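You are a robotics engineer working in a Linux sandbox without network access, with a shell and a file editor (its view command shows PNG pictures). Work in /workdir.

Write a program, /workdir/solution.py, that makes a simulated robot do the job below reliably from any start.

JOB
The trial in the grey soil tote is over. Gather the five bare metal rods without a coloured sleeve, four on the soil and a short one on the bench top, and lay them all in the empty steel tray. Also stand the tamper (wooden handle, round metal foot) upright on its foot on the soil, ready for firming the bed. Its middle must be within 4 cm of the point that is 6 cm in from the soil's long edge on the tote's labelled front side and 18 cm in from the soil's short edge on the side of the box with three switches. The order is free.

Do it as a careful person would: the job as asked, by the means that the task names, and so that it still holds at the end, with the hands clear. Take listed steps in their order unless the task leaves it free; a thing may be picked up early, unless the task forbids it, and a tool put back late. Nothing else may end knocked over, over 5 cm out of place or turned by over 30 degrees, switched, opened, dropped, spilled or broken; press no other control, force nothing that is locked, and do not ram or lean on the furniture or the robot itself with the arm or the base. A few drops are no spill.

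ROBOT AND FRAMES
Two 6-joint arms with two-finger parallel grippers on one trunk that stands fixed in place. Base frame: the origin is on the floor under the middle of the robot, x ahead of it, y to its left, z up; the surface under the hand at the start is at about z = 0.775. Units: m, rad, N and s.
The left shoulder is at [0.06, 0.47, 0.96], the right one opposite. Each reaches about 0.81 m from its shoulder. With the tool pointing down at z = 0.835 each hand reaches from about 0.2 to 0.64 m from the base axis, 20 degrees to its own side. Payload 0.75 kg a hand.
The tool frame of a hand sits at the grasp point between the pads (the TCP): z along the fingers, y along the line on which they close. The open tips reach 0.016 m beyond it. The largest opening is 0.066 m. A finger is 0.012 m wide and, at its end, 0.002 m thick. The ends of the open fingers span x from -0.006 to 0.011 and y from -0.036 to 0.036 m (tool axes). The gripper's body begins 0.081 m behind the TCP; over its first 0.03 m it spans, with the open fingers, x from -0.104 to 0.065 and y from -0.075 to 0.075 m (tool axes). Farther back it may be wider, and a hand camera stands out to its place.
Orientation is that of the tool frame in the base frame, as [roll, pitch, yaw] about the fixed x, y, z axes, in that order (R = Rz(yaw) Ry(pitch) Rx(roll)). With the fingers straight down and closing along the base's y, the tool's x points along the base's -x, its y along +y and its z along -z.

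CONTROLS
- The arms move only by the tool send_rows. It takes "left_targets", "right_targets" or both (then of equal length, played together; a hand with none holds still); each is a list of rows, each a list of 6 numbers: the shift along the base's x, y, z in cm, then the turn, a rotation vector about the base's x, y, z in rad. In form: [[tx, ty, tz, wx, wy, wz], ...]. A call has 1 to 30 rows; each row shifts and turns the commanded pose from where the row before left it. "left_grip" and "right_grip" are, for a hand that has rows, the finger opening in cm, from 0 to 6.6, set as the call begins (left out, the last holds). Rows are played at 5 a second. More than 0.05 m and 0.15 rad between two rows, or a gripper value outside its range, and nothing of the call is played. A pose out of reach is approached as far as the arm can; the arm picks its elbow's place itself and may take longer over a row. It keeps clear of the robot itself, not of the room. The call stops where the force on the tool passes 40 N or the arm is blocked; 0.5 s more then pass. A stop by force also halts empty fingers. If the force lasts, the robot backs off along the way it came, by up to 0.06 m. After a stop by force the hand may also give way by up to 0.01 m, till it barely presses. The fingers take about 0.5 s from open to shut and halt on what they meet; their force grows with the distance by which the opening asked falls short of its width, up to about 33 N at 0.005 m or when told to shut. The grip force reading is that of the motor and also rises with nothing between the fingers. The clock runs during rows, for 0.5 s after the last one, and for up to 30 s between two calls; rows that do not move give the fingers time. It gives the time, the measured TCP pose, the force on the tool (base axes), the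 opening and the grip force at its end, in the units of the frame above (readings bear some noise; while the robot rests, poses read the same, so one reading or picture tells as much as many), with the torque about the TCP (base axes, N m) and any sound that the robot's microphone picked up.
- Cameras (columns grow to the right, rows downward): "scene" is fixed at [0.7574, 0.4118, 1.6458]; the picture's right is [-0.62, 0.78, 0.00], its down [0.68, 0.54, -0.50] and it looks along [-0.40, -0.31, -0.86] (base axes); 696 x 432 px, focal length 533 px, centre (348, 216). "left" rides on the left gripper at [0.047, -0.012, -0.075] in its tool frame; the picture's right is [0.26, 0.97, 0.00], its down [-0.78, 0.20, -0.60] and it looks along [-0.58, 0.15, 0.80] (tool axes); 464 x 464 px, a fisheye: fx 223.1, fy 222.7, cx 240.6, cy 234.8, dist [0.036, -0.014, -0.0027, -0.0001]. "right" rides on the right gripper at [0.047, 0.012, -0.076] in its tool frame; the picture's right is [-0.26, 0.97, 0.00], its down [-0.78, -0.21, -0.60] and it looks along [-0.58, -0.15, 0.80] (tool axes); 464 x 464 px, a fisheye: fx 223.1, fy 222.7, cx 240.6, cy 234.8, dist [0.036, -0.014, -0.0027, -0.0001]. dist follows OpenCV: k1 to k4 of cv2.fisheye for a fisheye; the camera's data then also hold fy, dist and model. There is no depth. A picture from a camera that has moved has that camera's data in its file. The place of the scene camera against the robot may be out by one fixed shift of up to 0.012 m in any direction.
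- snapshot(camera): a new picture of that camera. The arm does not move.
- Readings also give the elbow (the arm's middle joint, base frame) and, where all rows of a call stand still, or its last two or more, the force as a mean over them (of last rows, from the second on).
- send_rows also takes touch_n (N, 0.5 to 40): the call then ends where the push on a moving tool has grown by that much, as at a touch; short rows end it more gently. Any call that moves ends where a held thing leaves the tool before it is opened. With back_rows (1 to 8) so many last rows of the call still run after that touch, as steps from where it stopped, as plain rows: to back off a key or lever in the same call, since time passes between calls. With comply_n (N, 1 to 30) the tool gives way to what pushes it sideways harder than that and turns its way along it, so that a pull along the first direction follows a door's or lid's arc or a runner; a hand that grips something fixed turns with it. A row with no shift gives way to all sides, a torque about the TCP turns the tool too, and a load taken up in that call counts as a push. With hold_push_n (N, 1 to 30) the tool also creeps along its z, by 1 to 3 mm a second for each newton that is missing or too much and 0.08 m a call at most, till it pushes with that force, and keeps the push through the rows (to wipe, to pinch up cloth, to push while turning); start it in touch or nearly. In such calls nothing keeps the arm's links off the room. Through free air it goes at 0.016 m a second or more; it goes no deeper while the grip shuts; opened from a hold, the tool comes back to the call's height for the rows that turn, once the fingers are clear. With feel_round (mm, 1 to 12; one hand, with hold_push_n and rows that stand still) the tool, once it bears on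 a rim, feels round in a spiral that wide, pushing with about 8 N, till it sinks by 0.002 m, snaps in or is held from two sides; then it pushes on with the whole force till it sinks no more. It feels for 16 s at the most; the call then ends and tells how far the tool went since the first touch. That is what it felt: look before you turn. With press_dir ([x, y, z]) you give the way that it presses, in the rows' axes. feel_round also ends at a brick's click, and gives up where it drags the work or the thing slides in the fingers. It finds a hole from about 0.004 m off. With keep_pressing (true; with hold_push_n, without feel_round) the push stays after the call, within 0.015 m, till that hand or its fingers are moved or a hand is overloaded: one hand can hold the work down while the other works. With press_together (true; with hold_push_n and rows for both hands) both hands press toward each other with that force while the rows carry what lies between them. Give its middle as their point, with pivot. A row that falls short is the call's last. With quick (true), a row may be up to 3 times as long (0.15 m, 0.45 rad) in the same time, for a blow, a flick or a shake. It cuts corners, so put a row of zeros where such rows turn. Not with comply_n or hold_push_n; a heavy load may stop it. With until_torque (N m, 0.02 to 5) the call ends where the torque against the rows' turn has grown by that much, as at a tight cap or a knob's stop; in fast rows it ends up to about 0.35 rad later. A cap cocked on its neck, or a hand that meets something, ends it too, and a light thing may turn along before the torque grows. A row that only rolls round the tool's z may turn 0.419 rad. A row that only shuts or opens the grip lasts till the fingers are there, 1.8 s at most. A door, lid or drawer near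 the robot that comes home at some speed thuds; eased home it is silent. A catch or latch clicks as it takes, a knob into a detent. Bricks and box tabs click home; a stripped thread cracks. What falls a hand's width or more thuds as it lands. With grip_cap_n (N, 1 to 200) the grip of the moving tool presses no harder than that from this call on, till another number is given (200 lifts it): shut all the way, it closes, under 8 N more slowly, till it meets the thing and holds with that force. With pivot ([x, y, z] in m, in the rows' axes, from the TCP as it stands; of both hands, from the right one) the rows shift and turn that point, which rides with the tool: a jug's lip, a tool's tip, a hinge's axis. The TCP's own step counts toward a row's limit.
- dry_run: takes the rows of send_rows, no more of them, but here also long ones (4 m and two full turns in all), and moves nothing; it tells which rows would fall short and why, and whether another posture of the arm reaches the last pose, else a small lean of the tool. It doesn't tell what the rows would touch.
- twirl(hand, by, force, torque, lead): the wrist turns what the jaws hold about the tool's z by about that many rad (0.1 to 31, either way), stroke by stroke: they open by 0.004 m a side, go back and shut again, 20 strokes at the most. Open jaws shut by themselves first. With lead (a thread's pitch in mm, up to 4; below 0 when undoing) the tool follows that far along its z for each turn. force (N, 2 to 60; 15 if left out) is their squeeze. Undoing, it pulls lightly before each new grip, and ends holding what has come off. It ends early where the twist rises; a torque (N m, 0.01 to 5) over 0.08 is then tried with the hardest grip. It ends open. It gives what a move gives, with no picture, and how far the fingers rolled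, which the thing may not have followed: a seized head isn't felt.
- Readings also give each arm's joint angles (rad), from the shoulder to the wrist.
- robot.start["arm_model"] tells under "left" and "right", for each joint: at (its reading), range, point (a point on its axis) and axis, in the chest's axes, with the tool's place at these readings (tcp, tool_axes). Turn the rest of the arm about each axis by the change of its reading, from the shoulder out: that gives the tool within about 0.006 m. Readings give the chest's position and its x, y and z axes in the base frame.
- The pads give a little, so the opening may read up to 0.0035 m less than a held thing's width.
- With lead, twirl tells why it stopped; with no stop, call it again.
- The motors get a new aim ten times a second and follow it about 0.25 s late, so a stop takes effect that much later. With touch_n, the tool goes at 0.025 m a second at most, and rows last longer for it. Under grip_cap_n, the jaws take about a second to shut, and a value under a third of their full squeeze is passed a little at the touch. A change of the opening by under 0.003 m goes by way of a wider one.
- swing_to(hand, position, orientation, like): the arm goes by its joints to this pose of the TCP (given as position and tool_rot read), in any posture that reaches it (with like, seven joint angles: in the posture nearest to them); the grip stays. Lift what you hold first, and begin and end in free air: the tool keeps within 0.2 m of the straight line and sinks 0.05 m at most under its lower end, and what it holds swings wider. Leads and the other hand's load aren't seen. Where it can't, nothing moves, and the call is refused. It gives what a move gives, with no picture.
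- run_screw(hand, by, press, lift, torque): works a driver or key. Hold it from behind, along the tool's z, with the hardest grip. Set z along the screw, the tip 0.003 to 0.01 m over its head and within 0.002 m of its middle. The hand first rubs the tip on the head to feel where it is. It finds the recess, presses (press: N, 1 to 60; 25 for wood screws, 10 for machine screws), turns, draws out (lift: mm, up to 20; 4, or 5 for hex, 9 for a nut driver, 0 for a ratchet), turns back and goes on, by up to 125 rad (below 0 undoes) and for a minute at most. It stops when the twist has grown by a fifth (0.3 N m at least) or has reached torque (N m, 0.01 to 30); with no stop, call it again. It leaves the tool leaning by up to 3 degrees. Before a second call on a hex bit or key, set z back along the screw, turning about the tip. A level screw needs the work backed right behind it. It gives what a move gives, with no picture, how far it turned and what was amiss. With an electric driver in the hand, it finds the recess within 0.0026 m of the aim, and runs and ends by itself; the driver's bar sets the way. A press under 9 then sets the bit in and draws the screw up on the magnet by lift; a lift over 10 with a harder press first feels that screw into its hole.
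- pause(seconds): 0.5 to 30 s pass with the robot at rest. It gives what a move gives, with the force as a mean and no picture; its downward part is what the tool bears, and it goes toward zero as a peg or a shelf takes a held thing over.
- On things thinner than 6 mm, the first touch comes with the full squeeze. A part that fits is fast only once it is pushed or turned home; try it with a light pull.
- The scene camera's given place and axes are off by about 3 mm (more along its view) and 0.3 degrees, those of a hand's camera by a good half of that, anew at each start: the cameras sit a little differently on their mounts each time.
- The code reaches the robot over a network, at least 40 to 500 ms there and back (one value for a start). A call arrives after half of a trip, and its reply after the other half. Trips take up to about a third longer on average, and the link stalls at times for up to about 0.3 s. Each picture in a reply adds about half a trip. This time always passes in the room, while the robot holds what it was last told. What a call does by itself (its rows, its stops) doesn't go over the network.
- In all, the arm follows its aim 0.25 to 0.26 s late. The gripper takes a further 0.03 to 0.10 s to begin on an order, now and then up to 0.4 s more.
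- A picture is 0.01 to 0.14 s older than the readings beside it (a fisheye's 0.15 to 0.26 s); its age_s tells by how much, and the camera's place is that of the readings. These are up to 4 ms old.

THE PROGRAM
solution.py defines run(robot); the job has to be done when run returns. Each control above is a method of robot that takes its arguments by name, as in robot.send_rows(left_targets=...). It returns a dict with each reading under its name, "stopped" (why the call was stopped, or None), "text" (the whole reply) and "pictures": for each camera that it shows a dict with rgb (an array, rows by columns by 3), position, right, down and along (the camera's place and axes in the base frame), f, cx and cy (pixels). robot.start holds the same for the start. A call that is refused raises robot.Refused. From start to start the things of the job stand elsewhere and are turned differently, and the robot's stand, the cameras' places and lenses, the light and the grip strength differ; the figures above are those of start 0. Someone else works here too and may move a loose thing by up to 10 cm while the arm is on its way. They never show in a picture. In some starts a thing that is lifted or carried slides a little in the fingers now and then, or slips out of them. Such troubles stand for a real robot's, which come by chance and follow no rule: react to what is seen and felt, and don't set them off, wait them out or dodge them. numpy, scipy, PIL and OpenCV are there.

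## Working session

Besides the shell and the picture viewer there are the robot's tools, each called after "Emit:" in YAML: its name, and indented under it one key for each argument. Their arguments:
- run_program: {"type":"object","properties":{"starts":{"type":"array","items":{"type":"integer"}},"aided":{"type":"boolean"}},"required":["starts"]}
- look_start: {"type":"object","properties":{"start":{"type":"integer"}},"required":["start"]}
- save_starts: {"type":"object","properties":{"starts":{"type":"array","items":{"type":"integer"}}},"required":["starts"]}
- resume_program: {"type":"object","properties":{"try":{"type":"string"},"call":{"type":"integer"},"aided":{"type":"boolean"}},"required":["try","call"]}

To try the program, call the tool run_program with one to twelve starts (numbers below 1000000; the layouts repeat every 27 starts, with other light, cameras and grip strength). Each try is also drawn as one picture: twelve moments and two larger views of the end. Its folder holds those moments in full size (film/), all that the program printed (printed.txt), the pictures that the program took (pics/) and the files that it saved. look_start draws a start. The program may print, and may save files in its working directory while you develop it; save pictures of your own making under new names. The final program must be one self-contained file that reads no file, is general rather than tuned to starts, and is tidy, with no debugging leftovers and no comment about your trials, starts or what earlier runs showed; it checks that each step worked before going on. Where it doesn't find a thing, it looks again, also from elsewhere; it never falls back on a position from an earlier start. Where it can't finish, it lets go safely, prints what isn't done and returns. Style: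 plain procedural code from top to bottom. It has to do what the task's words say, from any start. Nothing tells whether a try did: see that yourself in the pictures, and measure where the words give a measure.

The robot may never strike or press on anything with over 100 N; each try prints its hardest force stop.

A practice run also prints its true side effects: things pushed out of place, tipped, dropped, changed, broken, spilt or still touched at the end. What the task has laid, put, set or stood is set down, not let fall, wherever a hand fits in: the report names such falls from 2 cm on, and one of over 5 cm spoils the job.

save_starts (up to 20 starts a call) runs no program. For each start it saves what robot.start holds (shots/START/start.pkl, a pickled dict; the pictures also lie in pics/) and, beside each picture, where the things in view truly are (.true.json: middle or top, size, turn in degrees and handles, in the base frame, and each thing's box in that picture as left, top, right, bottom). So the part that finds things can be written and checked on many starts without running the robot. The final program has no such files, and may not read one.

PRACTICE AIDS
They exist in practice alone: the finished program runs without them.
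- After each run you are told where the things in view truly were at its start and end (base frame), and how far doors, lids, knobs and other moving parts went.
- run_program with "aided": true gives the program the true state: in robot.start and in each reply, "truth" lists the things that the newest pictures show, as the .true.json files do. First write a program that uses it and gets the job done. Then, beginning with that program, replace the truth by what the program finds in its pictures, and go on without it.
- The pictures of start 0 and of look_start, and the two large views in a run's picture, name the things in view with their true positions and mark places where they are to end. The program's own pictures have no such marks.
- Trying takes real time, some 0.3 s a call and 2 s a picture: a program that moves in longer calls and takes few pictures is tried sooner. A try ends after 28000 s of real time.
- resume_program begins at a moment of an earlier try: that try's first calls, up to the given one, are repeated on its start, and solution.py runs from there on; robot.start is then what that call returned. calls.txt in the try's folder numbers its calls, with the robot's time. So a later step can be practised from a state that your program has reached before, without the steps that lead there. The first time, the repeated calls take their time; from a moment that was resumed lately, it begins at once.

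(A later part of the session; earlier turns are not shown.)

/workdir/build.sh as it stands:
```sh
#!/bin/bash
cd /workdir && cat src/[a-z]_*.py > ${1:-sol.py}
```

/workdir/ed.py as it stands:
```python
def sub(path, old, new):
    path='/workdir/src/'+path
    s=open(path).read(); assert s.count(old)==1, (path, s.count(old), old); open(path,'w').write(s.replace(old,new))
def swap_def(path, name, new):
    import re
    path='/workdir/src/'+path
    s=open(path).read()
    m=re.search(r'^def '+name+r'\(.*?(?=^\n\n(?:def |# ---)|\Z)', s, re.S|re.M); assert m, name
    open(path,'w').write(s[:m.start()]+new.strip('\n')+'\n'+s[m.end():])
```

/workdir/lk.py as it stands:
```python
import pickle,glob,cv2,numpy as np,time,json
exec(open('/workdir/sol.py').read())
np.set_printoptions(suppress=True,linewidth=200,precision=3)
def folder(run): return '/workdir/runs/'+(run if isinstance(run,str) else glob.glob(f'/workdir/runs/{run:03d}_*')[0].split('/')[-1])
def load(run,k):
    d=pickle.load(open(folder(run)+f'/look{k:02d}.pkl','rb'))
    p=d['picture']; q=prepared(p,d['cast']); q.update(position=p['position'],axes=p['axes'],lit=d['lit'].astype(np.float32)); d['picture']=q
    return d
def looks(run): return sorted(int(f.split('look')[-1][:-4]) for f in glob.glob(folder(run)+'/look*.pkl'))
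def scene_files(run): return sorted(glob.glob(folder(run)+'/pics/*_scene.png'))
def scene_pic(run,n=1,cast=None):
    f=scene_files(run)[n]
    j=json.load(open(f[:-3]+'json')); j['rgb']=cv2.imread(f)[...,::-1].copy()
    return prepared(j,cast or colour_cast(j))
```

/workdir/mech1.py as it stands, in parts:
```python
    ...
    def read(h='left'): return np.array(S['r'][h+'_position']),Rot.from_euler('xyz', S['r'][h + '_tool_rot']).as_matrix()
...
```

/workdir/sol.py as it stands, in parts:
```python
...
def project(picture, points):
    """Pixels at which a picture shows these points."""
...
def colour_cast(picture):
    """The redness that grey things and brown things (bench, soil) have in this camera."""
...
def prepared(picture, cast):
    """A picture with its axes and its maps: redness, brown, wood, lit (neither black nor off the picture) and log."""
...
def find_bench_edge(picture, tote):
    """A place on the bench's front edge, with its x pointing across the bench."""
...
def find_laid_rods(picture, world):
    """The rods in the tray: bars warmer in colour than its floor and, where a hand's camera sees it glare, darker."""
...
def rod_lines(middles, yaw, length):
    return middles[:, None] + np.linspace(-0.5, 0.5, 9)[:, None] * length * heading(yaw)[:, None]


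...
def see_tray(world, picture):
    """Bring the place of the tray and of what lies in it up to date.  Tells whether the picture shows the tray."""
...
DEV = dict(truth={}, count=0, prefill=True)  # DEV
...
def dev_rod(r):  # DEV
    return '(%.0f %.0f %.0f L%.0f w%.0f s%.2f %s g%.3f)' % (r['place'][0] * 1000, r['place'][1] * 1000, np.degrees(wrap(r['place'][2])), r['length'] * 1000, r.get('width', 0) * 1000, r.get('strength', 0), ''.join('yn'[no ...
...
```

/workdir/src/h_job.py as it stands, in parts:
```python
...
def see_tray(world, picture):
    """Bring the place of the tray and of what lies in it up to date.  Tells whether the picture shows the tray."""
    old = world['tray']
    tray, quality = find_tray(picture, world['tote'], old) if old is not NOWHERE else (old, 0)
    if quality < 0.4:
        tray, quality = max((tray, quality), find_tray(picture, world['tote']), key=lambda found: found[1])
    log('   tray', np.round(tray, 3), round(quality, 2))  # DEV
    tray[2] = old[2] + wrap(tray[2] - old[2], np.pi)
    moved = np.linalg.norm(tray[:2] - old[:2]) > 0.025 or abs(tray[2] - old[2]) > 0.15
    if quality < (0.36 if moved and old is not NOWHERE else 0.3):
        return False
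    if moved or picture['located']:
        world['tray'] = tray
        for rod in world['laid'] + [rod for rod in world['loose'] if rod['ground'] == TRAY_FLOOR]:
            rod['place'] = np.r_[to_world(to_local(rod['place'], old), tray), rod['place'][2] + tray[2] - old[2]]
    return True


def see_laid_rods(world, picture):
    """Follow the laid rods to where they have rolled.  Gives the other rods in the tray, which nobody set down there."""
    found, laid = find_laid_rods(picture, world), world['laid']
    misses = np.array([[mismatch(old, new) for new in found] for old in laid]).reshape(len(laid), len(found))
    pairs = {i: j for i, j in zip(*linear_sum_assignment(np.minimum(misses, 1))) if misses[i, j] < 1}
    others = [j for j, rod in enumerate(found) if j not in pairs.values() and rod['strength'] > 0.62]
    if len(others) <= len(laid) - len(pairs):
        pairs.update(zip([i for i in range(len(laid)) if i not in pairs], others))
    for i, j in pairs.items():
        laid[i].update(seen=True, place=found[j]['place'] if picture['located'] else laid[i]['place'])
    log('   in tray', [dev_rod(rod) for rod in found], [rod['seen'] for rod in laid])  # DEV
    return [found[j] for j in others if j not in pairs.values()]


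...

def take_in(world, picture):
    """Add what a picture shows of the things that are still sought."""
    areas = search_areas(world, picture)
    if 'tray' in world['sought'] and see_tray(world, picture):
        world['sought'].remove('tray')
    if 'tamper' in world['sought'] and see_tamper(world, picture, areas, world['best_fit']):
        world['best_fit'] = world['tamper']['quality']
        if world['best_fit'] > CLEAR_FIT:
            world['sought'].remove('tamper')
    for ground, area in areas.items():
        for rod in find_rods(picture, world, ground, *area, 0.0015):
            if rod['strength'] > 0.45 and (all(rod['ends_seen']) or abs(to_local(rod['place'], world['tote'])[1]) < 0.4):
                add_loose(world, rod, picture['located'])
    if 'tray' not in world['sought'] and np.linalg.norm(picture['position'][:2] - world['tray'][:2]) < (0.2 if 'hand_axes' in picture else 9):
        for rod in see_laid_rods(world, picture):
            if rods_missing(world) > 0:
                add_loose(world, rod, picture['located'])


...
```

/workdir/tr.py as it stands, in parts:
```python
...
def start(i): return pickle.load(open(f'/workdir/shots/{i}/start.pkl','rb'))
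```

View /workdir/runs/030_start1049/film.png

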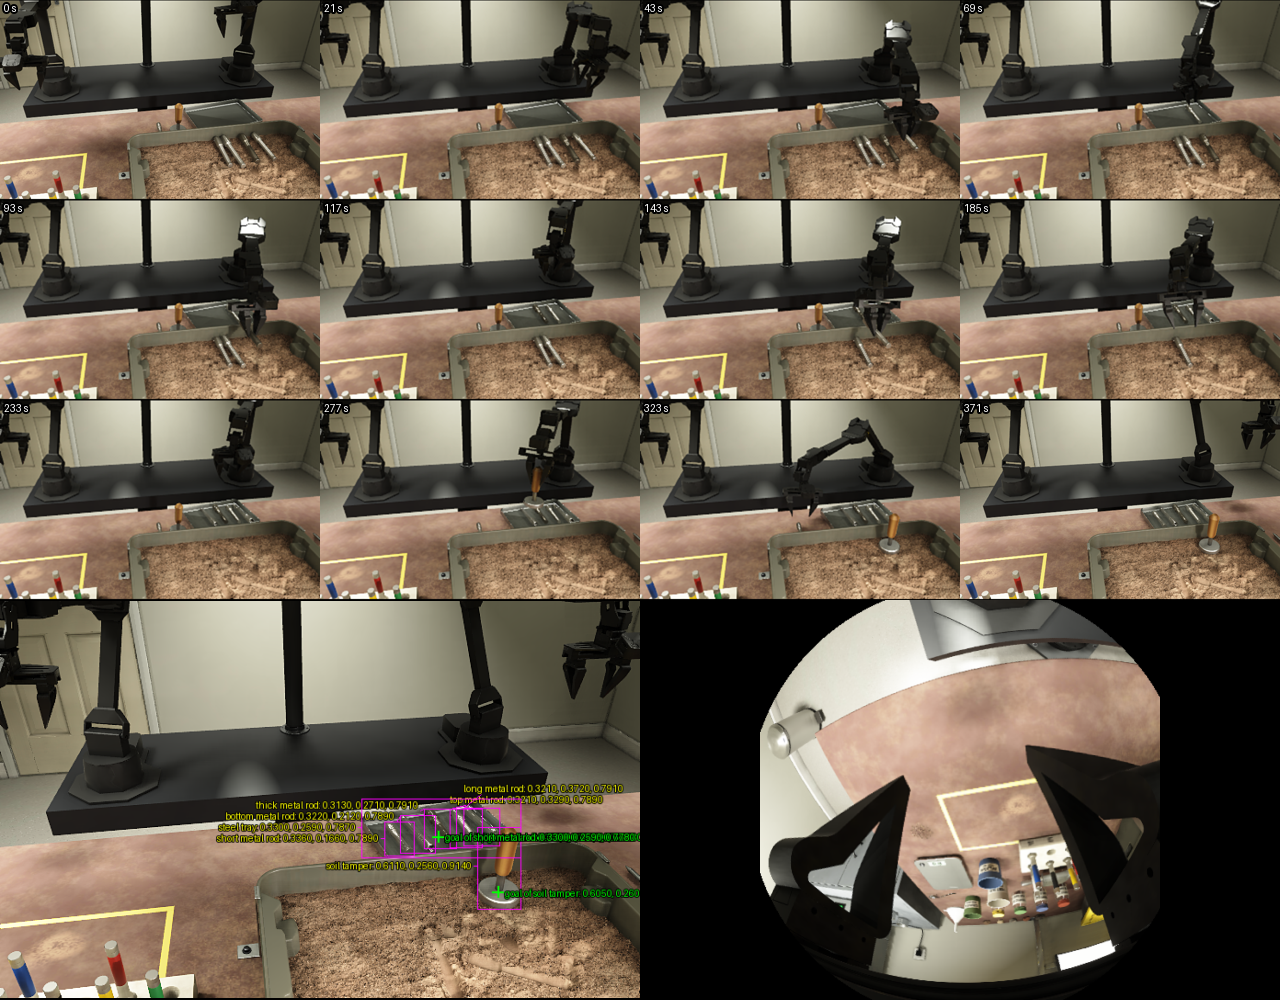

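```bash
cd /workdir && for s in 1020 1049 1056; do echo == $s; grep  "STEP\|SURVEY\|tamper (\|in tray\|again\|NOT LOC\|  down\|   tray\|   rod" runs/030_start$s/log.txt | cut -c1-260; done
```

```text
== 1020
   tray [ 0.34   0.229 -1.525] 0.68
   tamper ([231. -10. 775.] [0. 0. 1.]) 0.775 0.78
   rod (624 206 5 L148 w13 s0.99 ny g0.848)
   rod (619 174 -1 L140 w12 s0.99 ny g0.848)
   rod (614 322 2 L132 w12 s0.99 ny g0.848)
   rod (618 271 -4 L132 w11 s0.91 ny g0.848)
   rod (387 -5 0 L114 w12 s0.97 yy g0.775)
   in tray [] []
STEP left (614 322 2 L132 w12 s0.99 ny g0.848) [ 0.617  0.322  0.866  0.029 -0.     0.2  ] 0.04
   again ['(616 324 5 L132 w14 s0.99 ny g0.848)']
   down [-0.9 -1.7 -4.2 -2.8 -0.9 -4.9]
   tray [ 0.338  0.228 -1.515] 0.51
   down [ 0.4 -0.1  4.1  6.3 -1.4  6.4]
   tray [ 0.338  0.223 -1.528] 0.59
   in tray [] [False]
SURVEY
   tray [ 0.34   0.225 -1.523] 0.69
   tamper ([231. -10. 775.] [0. 0. 1.]) 0.775 0.78
   rod (624 207 5 L150 w13 s0.99 ny g0.848)
   rod (619 174 -1 L140 w13 s0.99 ny g0.848)
   rod (619 271 -4 L130 w11 s0.90 ny g0.848)
   rod (387 -5 0 L114 w12 s0.98 yy g0.775)
   in tray ['(328 327 177 L125 w0 s0.58 yy g0.778)'] [True]
STEP left (619 271 -4 L130 w11 s0.90 ny g0.848) [ 0.621  0.27   0.867 -0.065 -0.     0.3  ] 0.11
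   again ['(621 269 -2 L136 w13 s0.94 yy g0.848)']
   down [-2.7  0.9 -7.3  0.8  0.2 -7.7]
   tray [ 0.337  0.224 -1.518] 0.51
   down [ 0.3 -0.   3.4 -2.2 -2.9  4.7]
   tray [ 0.339  0.218 -1.52 ] 0.61
   in tray ['(326 327 0 L125 w0 s0.48 yy g0.778)', '(316 295 6 L125 w0 s0.48 yy g0.778)'] [True, False]
SURVEY
   tray [ 0.341  0.219 -1.518] 0.7
   tamper ([231. -10. 775.] [0. 0. 1.]) 0.775 0.78
   rod (625 207 5 L150 w13 s0.99 ny g0.848)
   rod (619 174 -1 L140 w13 s0.99 ny g0.848)
   rod (387 -5 0 L114 w13 s0.98 yy g0.775)
   in tray ['(328 274 177 L125 w0 s0.67 yy g0.778)', '(332 326 177 L125 w0 s0.60 yy g0.778)'] [True, True]
STEP left (625 207 5 L150 w13 s0.99 ny g0.848) [ 0.613  0.206  0.865 -3.051  0.09  -0.4  ] 0.43
   again ['(626 206 4 L148 w15 s0.98 ny g0.848)']
   down [ 0.1  0.5 -2.9  4.   1.1 -0.7]
   tray [ 0.338  0.218 -1.51 ] 0.56
   down [ 0.2  1.3  5.4  0.7 -3.   1.3]
   tray [ 0.339  0.218 -1.525] 0.61
   in tray [] [True, True, False]
SURVEY
   tray [ 0.34  0.22 -1.52] 0.69
   tamper ([231. -10. 775.] [0. 0. 1.]) 0.775 0.78
   rod (620 174 -2 L138 w12 s0.98 ny g0.848)
   rod (387 -5 0 L114 w13 s0.98 yy g0.775)
   in tray ['(342 274 177 L125 w0 s0.66 yy g0.778)', '(314 214 6 L125 w0 s0.64 yy g0.778)', '(332 325 177 L125 w0 s0.61 yy g0.778)'] [True, True, True]
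STEP left (620 174 -2 L138 w12 s0.98 ny g0.848) [ 0.612  0.174  0.865 -3.171  0.09  -0.45 ] 0.48
   again ['(621 174 -1 L138 w14 s0.99 ny g0.848)']
   down [-3.2 -0.8 -5.3 -3.9 -4.6  9. ]
   tray [ 0.338  0.219 -1.513] 0.58
   down [ 0.  -1.5  5.5  4.7 -9.  -1.3]
   tray [ 0.339  0.219 -1.53 ] 0.63
   in tray ['(331 327 0 L125 w0 s0.55 yy g0.778)', '(323 163 3 L125 w0 s0.54 yy g0.778)', '(319 295 6 L125 w0 s0.51 yy g0.778)', '(340 260 21 L125 w0 s0.41 yy g0.778)'] [True, True, True, True]
STEP left (387 -5 0 L114 w13 s0.98 yy g0.775) [ 0.395 -0.004  0.793  0.003 -0.09   0.15 ] 0.15
   again ['(391 -6 0 L120 w16 s0.99 yy g0.775)']
   down [  1.6  -3.    2.9  -2.6 -13.6  10.7]
   tray [ 0.338  0.221 -1.51 ] 0.51
   down [ 1.9 -2.   4.9 -6.9 -3.5  8.4]
   tray [ 0.338  0.22  -1.528] 0.62
   in tray ['(340 130 3 L125 w0 s0.71 yy g0.778)', '(325 163 0 L125 w0 s0.56 yy g0.778)', '(318 296 3 L125 w0 s0.50 yy g0.778)', '(333 327 0 L125 w0 s0.49 yy g0.778)'] [True, True, True, True, True]
STEP left tamper [ 0.232 -0.014  0.872 -1.229  0.     0.4  ] 0.08
   tamper ([236. -15. 775.] [0. 0. 1.]) 0.775 0.78
   down [-0.8 -1.9 -3.1 -3.  -5.   1.2]
   down [ 4.   2.1 -0.7 -1.1 -2.2 15.8]
   tamper ([602. 281. 848.] [0. 0. 1.]) 0.848 0.78
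SURVEY
   tray [ 0.34   0.222 -1.513] 0.7
   tamper ([605. 283. 848.] [0. 0. 1.]) 0.848 0.82
   in tray ['(331 275 177 L125 w0 s0.68 yy g0.778)', '(311 215 6 L125 w0 s0.61 yy g0.778)', '(327 327 177 L125 w0 s0.59 yy g0.778)', '(340 134 3 L125 w0 s0.55 yy g0.778)', '(324 162 3 L125 w0 s0.53 yy g0.778)'] [True, True, True, True, True]
== 1049
   tray [ 0.306  0.274 -1.54 ] 0.43
   tamper ([382.  55. 775.] [0. 0. 1.]) 0.775 0.81
   rod (625 190 5 L140 w15 s1.00 ny g0.848)
   rod (615 305 3 L124 w14 s0.99 ny g0.848)
   rod (621 157 -1 L132 w14 s0.98 ny g0.848)
   rod (615 253 -2 L124 w10 s0.51 ny g0.848)
   rod (355 -21 -0 L64 w14 s0.87 yn g0.775)
   in tray [] []
   rod (633 308 5 L100 w15 s0.99 ny g0.848)
   rod (642 251 -2 L114 w14 s0.99 ny g0.848)
   rod (419 275 102 L68 w17 s0.81 nn g0.775)
   rod (361 -24 1 L58 w11 s0.82 yn g0.775)
   in tray [] []
   rod (621 192 4 L148 w16 s1.00 nn g0.848)
   rod (612 308 5 L128 w14 s0.99 ny g0.848)
   rod (616 253 -2 L132 w13 s0.97 ny g0.848)
   rod (579 163 -7 L62 w11 s0.70 nn g0.848)
   rod (420 187 97 L108 w17 s0.99 yn g0.775)
STEP left (612 308 5 L128 w14 s0.99 ny g0.848) [ 0.615  0.308  0.866  0.079 -0.     0.25 ] 0.07
   again ['(613 308 4 L128 w14 s0.99 yy g0.848)']
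   down [-0.6  1.6 -5.7  5.1  4.1  1.6]
   tray [ 0.318  0.271 -1.435] 0.46
   down [  2.   -1.2   2.3  -8.1 -24.    6. ]
   tray [ 0.32   0.266 -1.415] 0.66
   in tray ['(315 332 3 L125 w0 s0.88 yy g0.778)'] [True]
STEP left (616 253 -2 L132 w13 s0.99 ny g0.848) [ 0.619  0.253  0.867 -0.03  -0.     0.35 ] 0.2
   again ['(617 254 -2 L134 w14 s0.96 yy g0.848)']
   down [-1.2 -0.8 -2.1 -7.6 -2.4 -3. ]
   tray [ 0.321  0.266 -1.42 ] 0.51
   down [  1.7  -2.3   1.1 -16.4 -16.7  -2.6]
   tray [ 0.321  0.261 -1.417] 0.66
   in tray ['(315 330 3 L125 w0 s0.89 yy g0.778)', '(310 272 6 L125 w0 s0.87 yy g0.778)'] [True, True]
STEP left (621 192 4 L148 w16 s1.00 nn g0.848) [ 0.614  0.191  0.865 -3.065  0.09  -0.45 ] 0.46
   again ['(621 190 4 L148 w15 s0.99 ny g0.848)']
   down [ 0.7  1.7 -2.9 -2.   6.6  0.5]
   tray [ 0.321  0.26  -1.422] 0.56
   down [  3.8  -0.    4.2 -12.3 -10.6   0.7]
   tray [ 0.321  0.258 -1.42 ] 0.68
   in tray ['(316 328 3 L125 w0 s0.89 yy g0.778)', '(310 270 6 L125 w0 s0.87 yy g0.778)', '(311 370 6 L125 w0 s0.84 yy g0.778)'] [True, True, True]
STEP left (617 158 -7 L140 w11 s0.98 nn g0.848) [ 0.609  0.159  0.864 -3.26  -0.    -0.5  ] 0.52
   again ['(616 158 -1 L138 w14 s0.99 ny g0.848)']
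   down [ 0.9 -0.7  0.2  0.8  0.3 -0.9]
   tray [ 0.32   0.258 -1.405] 0.58
   down [ -1.   -1.    7.6  -6.3  -7.3 -13.5]
   tray [ 0.321  0.258 -1.418] 0.66
   in tray ['(315 329 3 L125 w0 s0.89 yy g0.778)', '(312 270 3 L125 w0 s0.87 yy g0.778)', '(313 371 6 L125 w0 s0.84 yy g0.778)', '(324 211 9 L125 w0 s0.78 yy g0.778)'] [True, True, True, True]
STEP left (420 187 97 L108 w17 s0.99 yn g0.775) [ 0.419  0.195  0.792 -1.456 -0.     0.05 ] 0.8
      look15 off [-9.7  1.8  3.8] slack [ 3.4 -0.6  1.4] 0 NOT LOCATED
   again []
SURVEY
   tray [ 0.306  0.261 -1.548] 0.44
   tamper ([382.  55. 775.] [0. 0. 1.]) 0.775 0.81
   rod (354 -21 -0 L66 w14 s0.87 yn g0.775)
   in tray ['(317 271 0 L125 w0 s0.81 yy g0.778)', '(329 330 0 L125 w0 s0.64 yy g0.778)', '(316 371 3 L125 w0 s0.61 yy g0.778)', '(322 209 6 L125 w0 s0.58 yy g0.778)'] [True, True, True, True]
   rod (420 258 101 L92 w17 s0.99 nn g0.775)
   rod (359 -24 2 L58 w13 s0.82 yn g0.775)
   in tray ['(317 328 3 L125 w0 s0.87 yy g0.778)', '(313 271 3 L125 w0 s0.83 yy g0.778)', '(315 370 6 L125 w0 s0.82 yy g0.778)', '(333 213 12 L125 w0 s0.68 yy g0.778)'] [True, True, True, True]
STEP left tamper [ 0.385  0.052  0.872 -0.911  0.     0.4  ] 0.13
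   tamper ([386.  56. 775.] [0. 0. 1.]) 0.775 0.86
   down [-0.6  2.  -3.4 -2.5  0.  -1.2]
   down [  3.6   0.7  -0.3 -10.8   2.   25.8]
   tamper ([601. 257. 848.] [0. 0. 1.]) 0.848 0.85
SURVEY
   tray [ 0.305  0.256 -1.552] 0.35
   tamper ([598. 260. 848.] [0. 0. 1.]) 0.848 0.87
   rod (354 -21 -1 L66 w14 s0.88 yn g0.775)
   in tray ['(317 271 0 L125 w0 s0.82 yy g0.778)', '(327 329 0 L125 w0 s0.64 yy g0.778)', '(323 209 6 L125 w0 s0.59 yy g0.778)', '(290 368 6 L125 w0 s0.59 yy g0.778)'] [True, True, True, True]
   rod (421 255 100 L100 w17 s0.95 nn g0.775)
   rod (388 -23 1 L116 w12 s0.96 yy g0.775)
   in tray ['(316 328 3 L125 w0 s0.87 yy g0.778)', '(312 270 6 L125 w0 s0.83 yy g0.778)', '(316 370 6 L125 w0 s0.82 yy g0.778)', '(333 212 12 L125 w0 s0.67 yy g0.778)'] [True, True, True, True]
STEP left (388 -23 1 L116 w12 s0.96 yy g0.775) [ 0.395 -0.022  0.794  0.013 -0.09   0.2  ] 0.16
   again ['(390 -21 0 L118 w15 s0.98 yy g0.775)']
   down [-0.6  2.6  2.2 -2.2  6.2 -3.9]
   tray [ 0.319  0.257 -1.422] 0.47
   down [  0.1  -2.3   2.8  -8.9 -13.    6.9]
   tray [ 0.32   0.257 -1.415] 0.68
   in tray ['(316 328 3 L125 w0 s0.89 yy g0.778)', '(311 269 6 L125 w0 s0.87 yy g0.778)', '(291 368 9 L125 w0 s0.83 yy g0.778)', '(325 210 9 L125 w0 s0.77 yy g0.778)', '(326 162 9 L125 w0 s0.75 yy g0.778)'] [True, True, True, True, True]
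SURVEY
   tray [ 0.305  0.257 -1.548] 0.35
   tamper ([599. 260. 848.] [0. 0. 1.]) 0.848 0.87
   in tray ['(305 268 9 L125 w0 s0.80 yy g0.778)', '(326 163 6 L125 w0 s0.64 yy g0.778)', '(328 330 0 L125 w0 s0.64 yy g0.778)', '(321 213 12 L125 w0 s0.61 yy g0.778)', '(287 368 6 L125 w0 s0.59 yy g0.778)'] [True, True, True, True, True]
== 1056
   tray [0.39  0.251 0.328] 0.81
   tamper ([325. -89. 775.] [0. 0. 1.]) 0.775 0.83
   rod (683 175 3 L150 w15 s1.00 ny g0.848)
   rod (674 294 7 L134 w14 s1.00 ny g0.848)
   rod (679 144 -2 L140 w15 s0.99 ny g0.848)
   rod (678 237 -1 L128 w12 s0.94 yy g0.848)
   rod (911 14 -86 L92 w12 s0.60 yy g0.848)
   rod (442 -38 3 L116 w12 s0.97 yy g0.775)
   in tray ['(261 244 102 L125 w0 s0.39 yy g0.778)'] []
STEP left (674 294 7 L134 w14 s1.00 ny g0.848) [ 0.67   0.294  0.864 -3.02  -0.    -0.5  ] 0.49
   again ['(674 292 5 L132 w14 s1.00 ny g0.848)']
   down [-1.3  1.3 -3.9  0.6 -1.   2.7]
   tray [0.396 0.257 0.325] 0.64
   down [ 0.4  0.3 -0.6  2.1  3.4  0.3]
   tray [0.4   0.258 0.328] 0.51
   in tray ['(310 226 108 L125 w0 s0.83 yy g0.778)', '(418 276 0 L125 w0 s0.41 yy g0.778)'] [True]
STEP left (678 237 -1 L128 w12 s0.94 yy g0.848) [ 0.675  0.237  0.864 -3.164 -0.    -0.5  ] 0.66
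   again ['(677 236 -1 L136 w14 s0.98 ny g0.848)']
   down [ 0.2 -0.3 -1.5 -4.5  0.7 -5.4]
   tray [0.397 0.257 0.325] 0.62
   down [ 1.7 -3.  -0.9 -3.4 -1.   6.9]
   tray [0.401 0.258 0.333] 0.52
   in tray ['(334 248 105 L125 w0 s0.90 yy g0.778)', '(305 245 105 L125 w0 s0.67 yy g0.778)', '(427 277 150 L125 w0 s0.40 yy g0.778)'] [True, True]
STEP left (683 175 3 L150 w15 s1.00 ny g0.848) [ 0.671  0.174  0.863 -3.09  -0.    -0.65 ] 0.89
   again ['(685 175 4 L152 w16 s1.00 ny g0.848)']
   down [ 0.3 -0.6 -0.  -4.9  4.3 -9.9]
   tray [0.399 0.258 0.325] 0.58
   down [-0.6  0.2 -0.7 -5.1  3.5 -1.3]
   tray [0.401 0.258 0.343] 0.53
   in tray ['(334 248 105 L125 w0 s0.87 yy g0.778)', '(400 268 111 L125 w0 s0.86 yy g0.778)', '(302 253 108 L125 w0 s0.66 yy g0.778)'] [True, True, True]
STEP left (679 144 -2 L140 w15 s0.99 ny g0.848) [ 0.679  0.144  0.864 -3.173  0.09  -0.7  ] 1.3
   again ['(679 143 -2 L142 w16 s1.00 ny g0.848)']
   down [-1.2 -0.4 -3.3 -0.6 -3.  -0.8]
   tray [0.399 0.259 0.32 ] 0.6
   down [ 0.5  0.4 -1.2 -9.3  4.8 -7. ]
   tray [0.399 0.257 0.358] 0.54
   in tray ['(333 248 105 L125 w0 s0.89 yy g0.778)', '(451 267 111 L125 w0 s0.87 yy g0.778)', '(399 268 111 L125 w0 s0.86 yy g0.778)', '(303 249 108 L125 w0 s0.71 yy g0.778)'] [True, True, True, True]
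STEP left (442 -38 3 L116 w12 s0.97 yy g0.775) [ 0.452 -0.036  0.796  0.045 -0.18   0.35 ] 0.38
   again ['(448 -35 180 L120 w15 s0.98 yy g0.775)']
   down [ 0.3 -0.1  3.9 -7.   0.6 12.6]
   tray [0.398 0.258 0.323] 0.5
   down [ 2.8 -1.1  6.8 -2.8  2.8 20.8]
   tray [0.399 0.258 0.343] 0.55
   in tray ['(335 241 105 L125 w0 s0.92 yy g0.778)', '(450 267 111 L125 w0 s0.88 yy g0.778)', '(398 269 111 L125 w0 s0.86 yy g0.778)', '(482 288 108 L125 w0 s0.84 yy g0.778)', '(308 238 105 L125 w0 s0.74 yy g0.778)'] [True, True, True, True, True]
STEP left tamper [ 0.327 -0.093  0.873 -1.278 -0.     0.6  ] 0.26
   tamper ([328. -79. 775.] [0. 0. 1.]) 0.775 0.86
   down [-1.7 -0.4 -5.1 -1.5 -4.4 -1.8]
SURVEY
   tray [0.391 0.252 0.328] 0.81
   tamper ([305.  -1. 775.] [0. 0. 1.]) 0.775 0.8
   rod (911 10 -87 L102 w12 s0.62 yy g0.848)
   in tray ['(482 284 108 L125 w0 s0.81 yy g0.778)', '(318 225 105 L125 w0 s0.76 yy g0.778)', '(347 214 105 L125 w0 s0.71 yy g0.778)', '(406 235 99 L125 w0 s0.70 yy g0.778)', '(436 301 105 L125 w0 s0.67 yy g0.778)'] [True, True, True, True, True]
STEP left tamper [ 0.305 -0.006  0.873 -1.541 -0.     0.6  ] 0.47
   tamper ([310.   6. 775.] [0. 0. 1.]) 0.775 0.89
   down [-0.1 -0.5 -3.   0.2  4.2  1.9]
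   down [ 2.6 -0.8 -3.6  1.3 -1.2 17.2]
   tamper ([658. 232. 848.] [0. 0. 1.]) 0.848 0.87
SURVEY
   tray [0.392 0.252 0.328] 0.82
   tamper ([660. 233. 848.] [0. 0. 1.]) 0.848 0.92
   rod (911 11 -86 L100 w12 s0.61 yy g0.848)
   in tray ['(482 283 108 L125 w0 s0.81 yy g0.778)', '(320 229 102 L125 w0 s0.76 yy g0.778)', '(437 299 108 L125 w0 s0.70 yy g0.778)', '(345 227 102 L125 w0 s0.68 yy g0.778)', '(405 241 102 L125 w0 s0.66 yy g0.778)'] [True, True, True, True, True]
```

```bash
cd /workdir && cat > t_lv.py <<'EOF'
from lk import *
import sys
log=lambda *a:None
ims=[]
for a in sys.argv[1:]:
    run,k=a.split(':'); k=int(k)
    d=load(run,k); p=d['picture']; w=d['world']; see_tray(w,p)
    f=find_laid_rods(p,w); print(a,[dev_rod(r) for r in f],[v[:4] for n,v in d['truth'].items() if 'metal rod' in n and v[2]<800])
    im=p['rgb'][...,::-1].copy()
    for r in f:
        pts=rod_lines(r['place'][None,:2],r['place'][2:],r['length'])[0]
        for x in project(p,np.c_[pts,np.full(len(pts),r['ground']+0.01)]): cv2.circle(im,tuple(int(v) for v in x),1,(0,0,255),-1)
    ims.append(cv2.resize(im[0:280,90:390],None,fx=2,fy=2))
cv2.imwrite('v/a.png',np.hstack(ims))
EOF
python t_lv.py 030_start1020:3 030_start1020:9 030_start1020:15
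```

```text
030_start1020:3 [] [array([341., 313., 789., -88.]), array([394., -17., 785., -90.])]
030_start1020:9 [] [array([341., 313., 789., -88.]), array([342., 257., 791., -88.]), array([344., 205., 793.,  92.]), array([394., -17., 785., -90.])]
030_start1020:15 ['(340 130 3 L125 w0 s0.71 yy g0.778)', '(325 163 0 L125 w0 s0.56 yy g0.778)', '(318 296 3 L125 w0 s0.50 yy g0.778)', '(333 327 0 L125 w0 s0.49 yy g0.778)'] [array([341., 313., 789., -88.]), array([342., 257., 791., -88.]), array([344., 205., 793.,  92.]), array([346., 152., 789.,  93.]), array([350., 119., 789.,  94.])]
```

View /workdir/v/a.png

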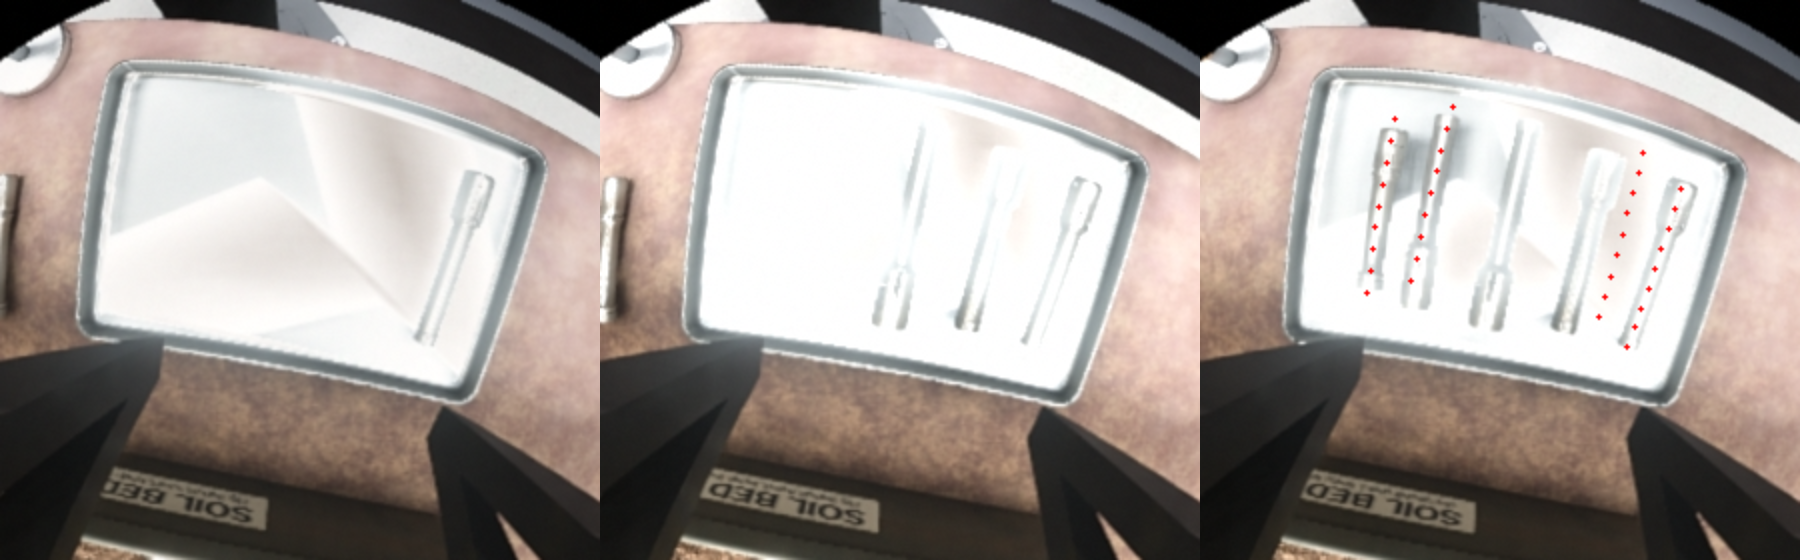

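```bash
cd /workdir && python - <<'EOF'
from ed import *
sub('h_job.py',"    if moved or picture['located']:\n","    if moved or picture['located'] and 'hand_axes' in picture:\n")
sub('h_job.py',"""        laid[i].update(seen=True, place=found[j]['place'] if picture['located'] else laid[i]['place'])
""","""        laid[i]['seen'] = True
        if picture['located'] and found[j]['strength'] > 0.55:
            laid[i]['place'] = found[j]['place']
""")
sub('h_job.py',"""    if 'tray' in world['sought'] and see_tray(world, picture):
        world['sought'].remove('tray')
""","""    if ('tray' in world['sought'] or over_tray(world, picture)) and see_tray(world, picture):
        world['sought'].discard('tray')
""")
sub('h_job.py',"""    if 'tray' not in world['sought'] and np.linalg.norm(picture['position'][:2] - world['tray'][:2]) < (0.2 if 'hand_axes' in picture else 9):
""","""    if 'tray' not in world['sought'] and over_tray(world, picture):
""")
sub('h_job.py',"""def take_in(""","""def over_tray(world, picture):
    \"\"\"Whether a picture was taken from where it can look into the tray.\"\"\"
    return 'hand_axes' not in picture or np.linalg.norm(picture['position'][:2] - world['tray'][:2]) < 0.2


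def take_in(""")
EOF
./build.sh; for f in $(grep -l slipped runs/*/printed.txt); do d=$(dirname $f); echo "== $d $(grep -c slipped $f) drops:$(grep -c DROP $d/log.txt)"; grep -n -B7 "left the tool" $d/log.txt | grep -v "look\|lay\|tray " | cut -c1-130; done 2>/dev/null | head -120
```

```text
== runs/010_start4 1 drops:
== runs/011_start14 1 drops:
== runs/011_start16 1 drops:
== runs/020_start28 1 drops:0
245-  273.5 l n4 [360 -92 875] [-62   0  31] L0.552 F [ -2   3 -10] g28.1   
246-          TRUE soil tamper [ 357.  -95.  849. -169.    2.]
247-  274.9 l n3 [364 -99 904] [-62   1  34] L0.555 F [  3  -4 -10] g28.1   
248-          TRUE soil tamper [ 363. -103.  879. -168.    1.]
249-   stand [ 0.61   0.267  0.942 -0.354  0.     0.605] 0.0 [ 0.057 -0.     0.074] 0.61
250-  276.5 l n3 [ 365 -101  932] [-62   1  34] L0.564 F [  1  -2 -11] g28.1   
251-          TRUE soil tamper [ 364. -104.  907. -168.    1.]
252:  279.0 l n13 [437   3 970] [-50   0  35] L0.526 F [-3  5  3] g0.0  STOP row 8 (left hand): the held thing left the tool; the 
== runs/021_start35 1 drops:2
390-  378.9 l n4 [264 -28 879] [-86  -1  32] L0.452 F [  0   2 -13] g28.8   
391-          TRUE soil tamper [ 266.  -22.  852. -103.    2.]
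392-  380.0 l n3 [270 -37 914] [-85   0  35] L0.457 F [  0  -1 -10] g31.8   
393-          TRUE soil tamper [ 271.  -31.  845. -106.    4.]
394-   stand [ 0.611  0.2    0.943 -0.456  0.     0.607] 0.0 [0.059 0.    0.075] 0.61
395-  381.1 l n2 [270 -38 932] [-85   0  35] L0.465 F [  0   0 -12] g29.2   
396-          TRUE soil tamper [ 273.  -29.  862. -112.    4.]
397:  383.6 l n15 [434  72 978] [-57   0  32] L0.483 F [ 4 -4  5] g0.0  STOP row 11 (left hand): the held thing left the tool; the
```

```bash
cd /workdir && cp -r src exp/src_run030 && cat > strip.sh <<'EOF'
#!/bin/bash
cd /workdir && cat $(ls src/[a-z]_*.py | grep -v x_dev) | grep -v '# DEV$' > ${1:-clean.py}
EOF
chmod +x strip.sh && ./strip.sh && wc -l clean.py && awk 'length>120{print FILENAME":"FNR": "$0}' $(ls src/[a-z]_*.py | grep -v x_dev) | grep -v '# DEV$'; cat > t_unused.py <<'EOF'
import ast,collections,builtins
src=open('clean.py').read(); t=ast.parse(src)
loads=collections.Counter(n.id for n in ast.walk(t) if isinstance(n,ast.Name) and isinstance(n.ctx,ast.Load))
top=[]
for n in t.body:
    if isinstance(n,ast.FunctionDef): top.append(n.name)
    elif isinstance(n,ast.Assign): top+=[x.id for x in ast.walk(n) if isinstance(x,ast.Name) and isinstance(x.ctx,ast.Store)]
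    elif isinstance(n,(ast.Import,ast.ImportFrom)): top+=[a.asname or a.name for a in n.names]
print('unused',[x for x in top if not loads[x]], 'dup',[x for x,c in collections.Counter(top).items() if c>1])
for f in t.body:
    if isinstance(f,ast.FunctionDef):
        st={x.id for x in ast.walk(f) if isinstance(x,ast.Name) and isinstance(x.ctx,ast.Store)}|{a.arg for x in ast.walk(f) if isinstance(x,ast.arguments) for a in x.args}|{x.name for x in ast.walk(f) if isinstance(x,(ast.FunctionDef,ast.ExceptHandler)) and x is not f}
        ld={x.id for x in ast.walk(f) if isinstance(x,ast.Name) and isinstance(x.ctx,ast.Load)}
        if st-ld-{'_'}: print(f.name,'unused local',st-ld-{'_'})
        if ld-st-set(top)-set(dir(builtins)): print(f.name,'UNDEFINED',ld-st-set(top)-set(dir(builtins)))
        if st&set(top): print(f.name,'shadows',st&set(top))
print('no docstring',[f.name for f in t.body if isinstance(f,ast.FunctionDef) and not ast.get_docstring(f)])
EOF
python t_unused.py
```

```text
1560 clean.py
src/b_geom.py:106:     """Where a picture shows wood: brown but yellower than the ground, pale yellow if bright, and the glare in between."""
src/c_find.py:59:         return rise(view, brown, view['lit'], front + lines[:, :1, None] * normals + along * across(lines[:, 1])[:, None],
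src/d_rods.py:152:     return balls + [(foot + height * axis, HANDLE_RADIUS + 0.001) for height in np.arange(HANDLE_FROM + 0.01, 0.126, 0.01)]
src/d_rods.py:187:     lights = np.stack([look('log', shaft + offset * side[:, :1]).mean((1, 2)) for offset in np.linspace(-0.011, 0.011, 9)])
src/e_register.py:44:                 fraction = [(a - c) / (2 * (a - 2 * b + c) - 1e-9) for a, b, c in (fits[i - 1:i + 2, j], fits[i, j - 1:j + 2])]
src/e_register.py:53:     """Correct a hand camera's place by the ground's texture as the scene camera sees it.  None if too little matches."""
src/f_arm.py:112:     """Open or shut the fingers.  A stop by force halts them and takes the strain off the arm, so they get a second go."""
src/g_plan.py:121:     return [grasp for hand, place, grasp in world['misses'] if hand == side and np.linalg.norm(place[:2] - spot[:2]) < 0.025]
src/g_plan.py:126:     return sum(2 * np.exp(-(((poses[:, 3:] - grasp[3:]) / 0.15) ** 2).sum(1)) for grasp in misses_near(world, arm['side'], spot))
src/g_plan.py:225:     costs = (costs + 1.5 * reach_cost(arm, poses, 0.07) + 0.5 * pitch ** 2 + tried_cost(arm, world, tamper['foot'], poses)
src/g_plan.py:243:     """The pose in which to lay the tamper, held by its foot, on the bench, handle toward the left arm.  And its cost."""
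src/g_plan.py:253:     """The pose in which to take a lying tamper by its foot, to lay it where its handle can be gripped.  And its cost."""
src/h_job.py:58:     """Follow the laid rods to where they have rolled.  Gives the other rods in the tray, which nobody set down there."""
src/h_job.py:116:             if rod['strength'] > 0.45 and (all(rod['ends_seen']) or abs(to_local(rod['place'], world['tote'])[1]) < 0.4):
src/h_job.py:172:     if settle(robot, arm, drawn_back(grasp, hover), 0.002, 0.007) and sink(robot, arm, drawn_back(grasp, -0.003)) < 0.013:
src/h_job.py:350:     return dict(foot=(tamper['foot'] - pose[:3]) @ axes * [1, 0, 1], axis=tamper['axis'] @ axes, by_foot=by_foot, grasp=pose)
src/h_job.py:399:     """What to carry next: first the rods on the soil, which cover the tamper's goal, then whatever has room round it."""
src/h_job.py:444:     print('Not done: ' + '; '.join(undone) + '.' if undone else 'Done: the rods lie in the tray and the tamper stands on the soil.')
unused ['run'] dup []
measure_rod shadows {'sure'}
play UNDEFINED {'options'}
grid UNDEFINED {'axes'}
no docstring ['heading', 'across', 'unit', 'wrap', 'to_world', 'sample', 'disc', 'at', 'blurred', 'tool_axes', 'bearing', 'finger_points', 'body_points', 'placed', 'ground_under', 'grid', 'above', 'reach_cost', 'rod_lines', 'neighbours', 'tamper_goal', 'plan_tamper_grasp', 'same_rod', 'rods_missing', 'add_loose', 'park', 'look_at', 'scene_picture', 'pad_place', 'take_load', 'handle_place', 'spot_of', 'report', 'run']
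```

```bash
cd /workdir && cat > t_edge.py <<'EOF'
from lk import *
import os
R=[]
for s in sorted(int(x) for x in os.listdir('shots')):
    st=pickle.load(open(f'shots/{s}/start.pkl','rb')); raw=st['pictures']['scene']; p=prepared(raw,colour_cast(raw))
    T={t['name']:t for cam in ('left','right','scene') for t in json.load(open(f'shots/{s}/pics/000_{cam}.true.json'))['things']}
    tote=np.r_[np.array(T['near soil patch']['top'][:2])-[-0.135,0.115],0]
    e=find_bench_edge(p,tote)
    R.append([s,e[0]-tote[0],e[2],*st['left_position'],*st['right_position'],*[x for c in ('left','right') for x in colour_cast(st['pictures'][c])]])
R=np.array(R); print(R.min(0)); print(R.max(0)); print(np.median(R,0)); print(np.min(R[:,4]-R[:,7]))
d=np.c_[R[:,0],R[:,10]-R[:,9],R[:,13]-R[:,12]]; print(d[np.argsort(d[:,1])[:6]],d[np.argsort(d[:,2])[:6]],np.median(d,0))
print(R[np.argsort(-abs(R[:,1]-np.median(R[:,1])))[:4],:3])
EOF
python t_edge.py
```

```text
[ 0.    -0.556 -0.01   0.195  0.214  1.046  0.281 -0.471  1.036 -0.044  0.059  0.009 -0.054  0.051  0.027]
[1059.      -0.52     0.01     0.442    0.779    1.185    0.396    0.004    1.093    0.035    0.129    0.125    0.041    0.146    0.14 ]
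[1009.5     -0.534    0.       0.333    0.298    1.112    0.289   -0.032    1.056   -0.002    0.094    0.078   -0.005    0.095    0.077]
0.2332
[[1030.       0.059    0.093]
 [1039.       0.07     0.077]
 [1042.       0.074    0.092]
 [  23.       0.08     0.1  ]
 [  28.       0.081    0.086]
 [1019.       0.081    0.091]] [[1039.       0.07     0.077]
 [1053.       0.087    0.08 ]
 [  35.       0.081    0.086]
 [  28.       0.081    0.086]
 [1003.       0.087    0.086]
 [1038.       0.086    0.088]] [1009.5      0.096    0.098]
[[1002.      -0.556    0.005]
 [1051.      -0.52     0.   ]
 [1036.      -0.52     0.005]
 [   7.      -0.522    0.   ]]
```

```bash
cd /workdir && python - <<'EOF'
from lk import *
ims=[]
for s in (1030,1039,1042):
    st=pickle.load(open(f'shots/{s}/start.pkl','rb')); raw=st['pictures']['left']; c=colour_cast(raw); p=prepared(raw,c); print(s,c,st['left_position'])
    ims.append(np.vstack([raw['rgb'][...,::-1],np.dstack([p['brown']*255]*3).astype(np.uint8)]))
cv2.imwrite('v/a.png',np.hstack(ims))
for run in ('030_start1020','030_start1049','026_start41','030_start1033'):
    print(run,np.round(load(run,1)['cast'],3)); print(np.array([colour_cast(load(run,k)['picture']) for k in looks(run)[:12]]).T)
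EOF
```

```text
1030 (np.float32(0.020983579), np.float32(0.07953465), np.float32(0.06519368)) [0.4199, 0.3058, 1.0576]
1039 (np.float32(0.034894347), np.float32(0.10446269), np.float32(0.09489512)) [0.4214, 0.3837, 1.0577]
1042 (np.float32(-0.008979384), np.float32(0.06485233), np.float32(0.08133727)) [0.3997, 0.3362, 1.0909]
030_start1020 [-0.002  0.087  0.056]
[[ 0.027 -0.001  0.011  0.027  0.001  0.003  0.026 -0.008  0.006  0.024 -0.007  0.004]
 [ 0.105  0.077  0.081  0.103  0.083  0.081  0.098  0.079  0.085  0.097  0.078  0.082]
 [ 0.108  0.044  0.052  0.109  0.061  0.054  0.103  0.047  0.062  0.103  0.043  0.057]]
030_start1049 [0.007 0.098 0.089]
[[0.005 0.007 0.032 0.004 0.004 0.03  0.009 0.003 0.026 0.007 0.004 0.025]
 [0.096 0.118 0.119 0.096 0.099 0.116 0.099 0.099 0.108 0.097 0.099 0.107]
 [0.087 0.127 0.141 0.079 0.093 0.14  0.085 0.094 0.128 0.08  0.095 0.126]]
026_start41 [-0.001  0.09   0.075]
[[ 0.022  0.032 -0.002  0.     0.034 -0.001  0.001  0.033 -0.006  0.     0.032 -0.003]
 [ 0.092  0.115  0.104  0.09   0.109  0.1    0.09   0.112  0.098  0.091  0.112  0.101]
 [ 0.084  0.148  0.108  0.085  0.143  0.11   0.087  0.145  0.113  0.089  0.145  0.114]]
030_start1033 [-0.01   0.087  0.069]
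[[ 0.031 -0.005 -0.005  0.03  -0.001 -0.012  0.035 -0.012 -0.012  0.032 -0.012 -0.008]
 [ 0.114  0.087  0.089  0.116  0.088  0.089  0.108  0.079  0.088  0.108  0.08   0.09 ]
 [ 0.138  0.073  0.079  0.142  0.076  0.081  0.136  0.048  0.08   0.137  0.051  0.083]]
```

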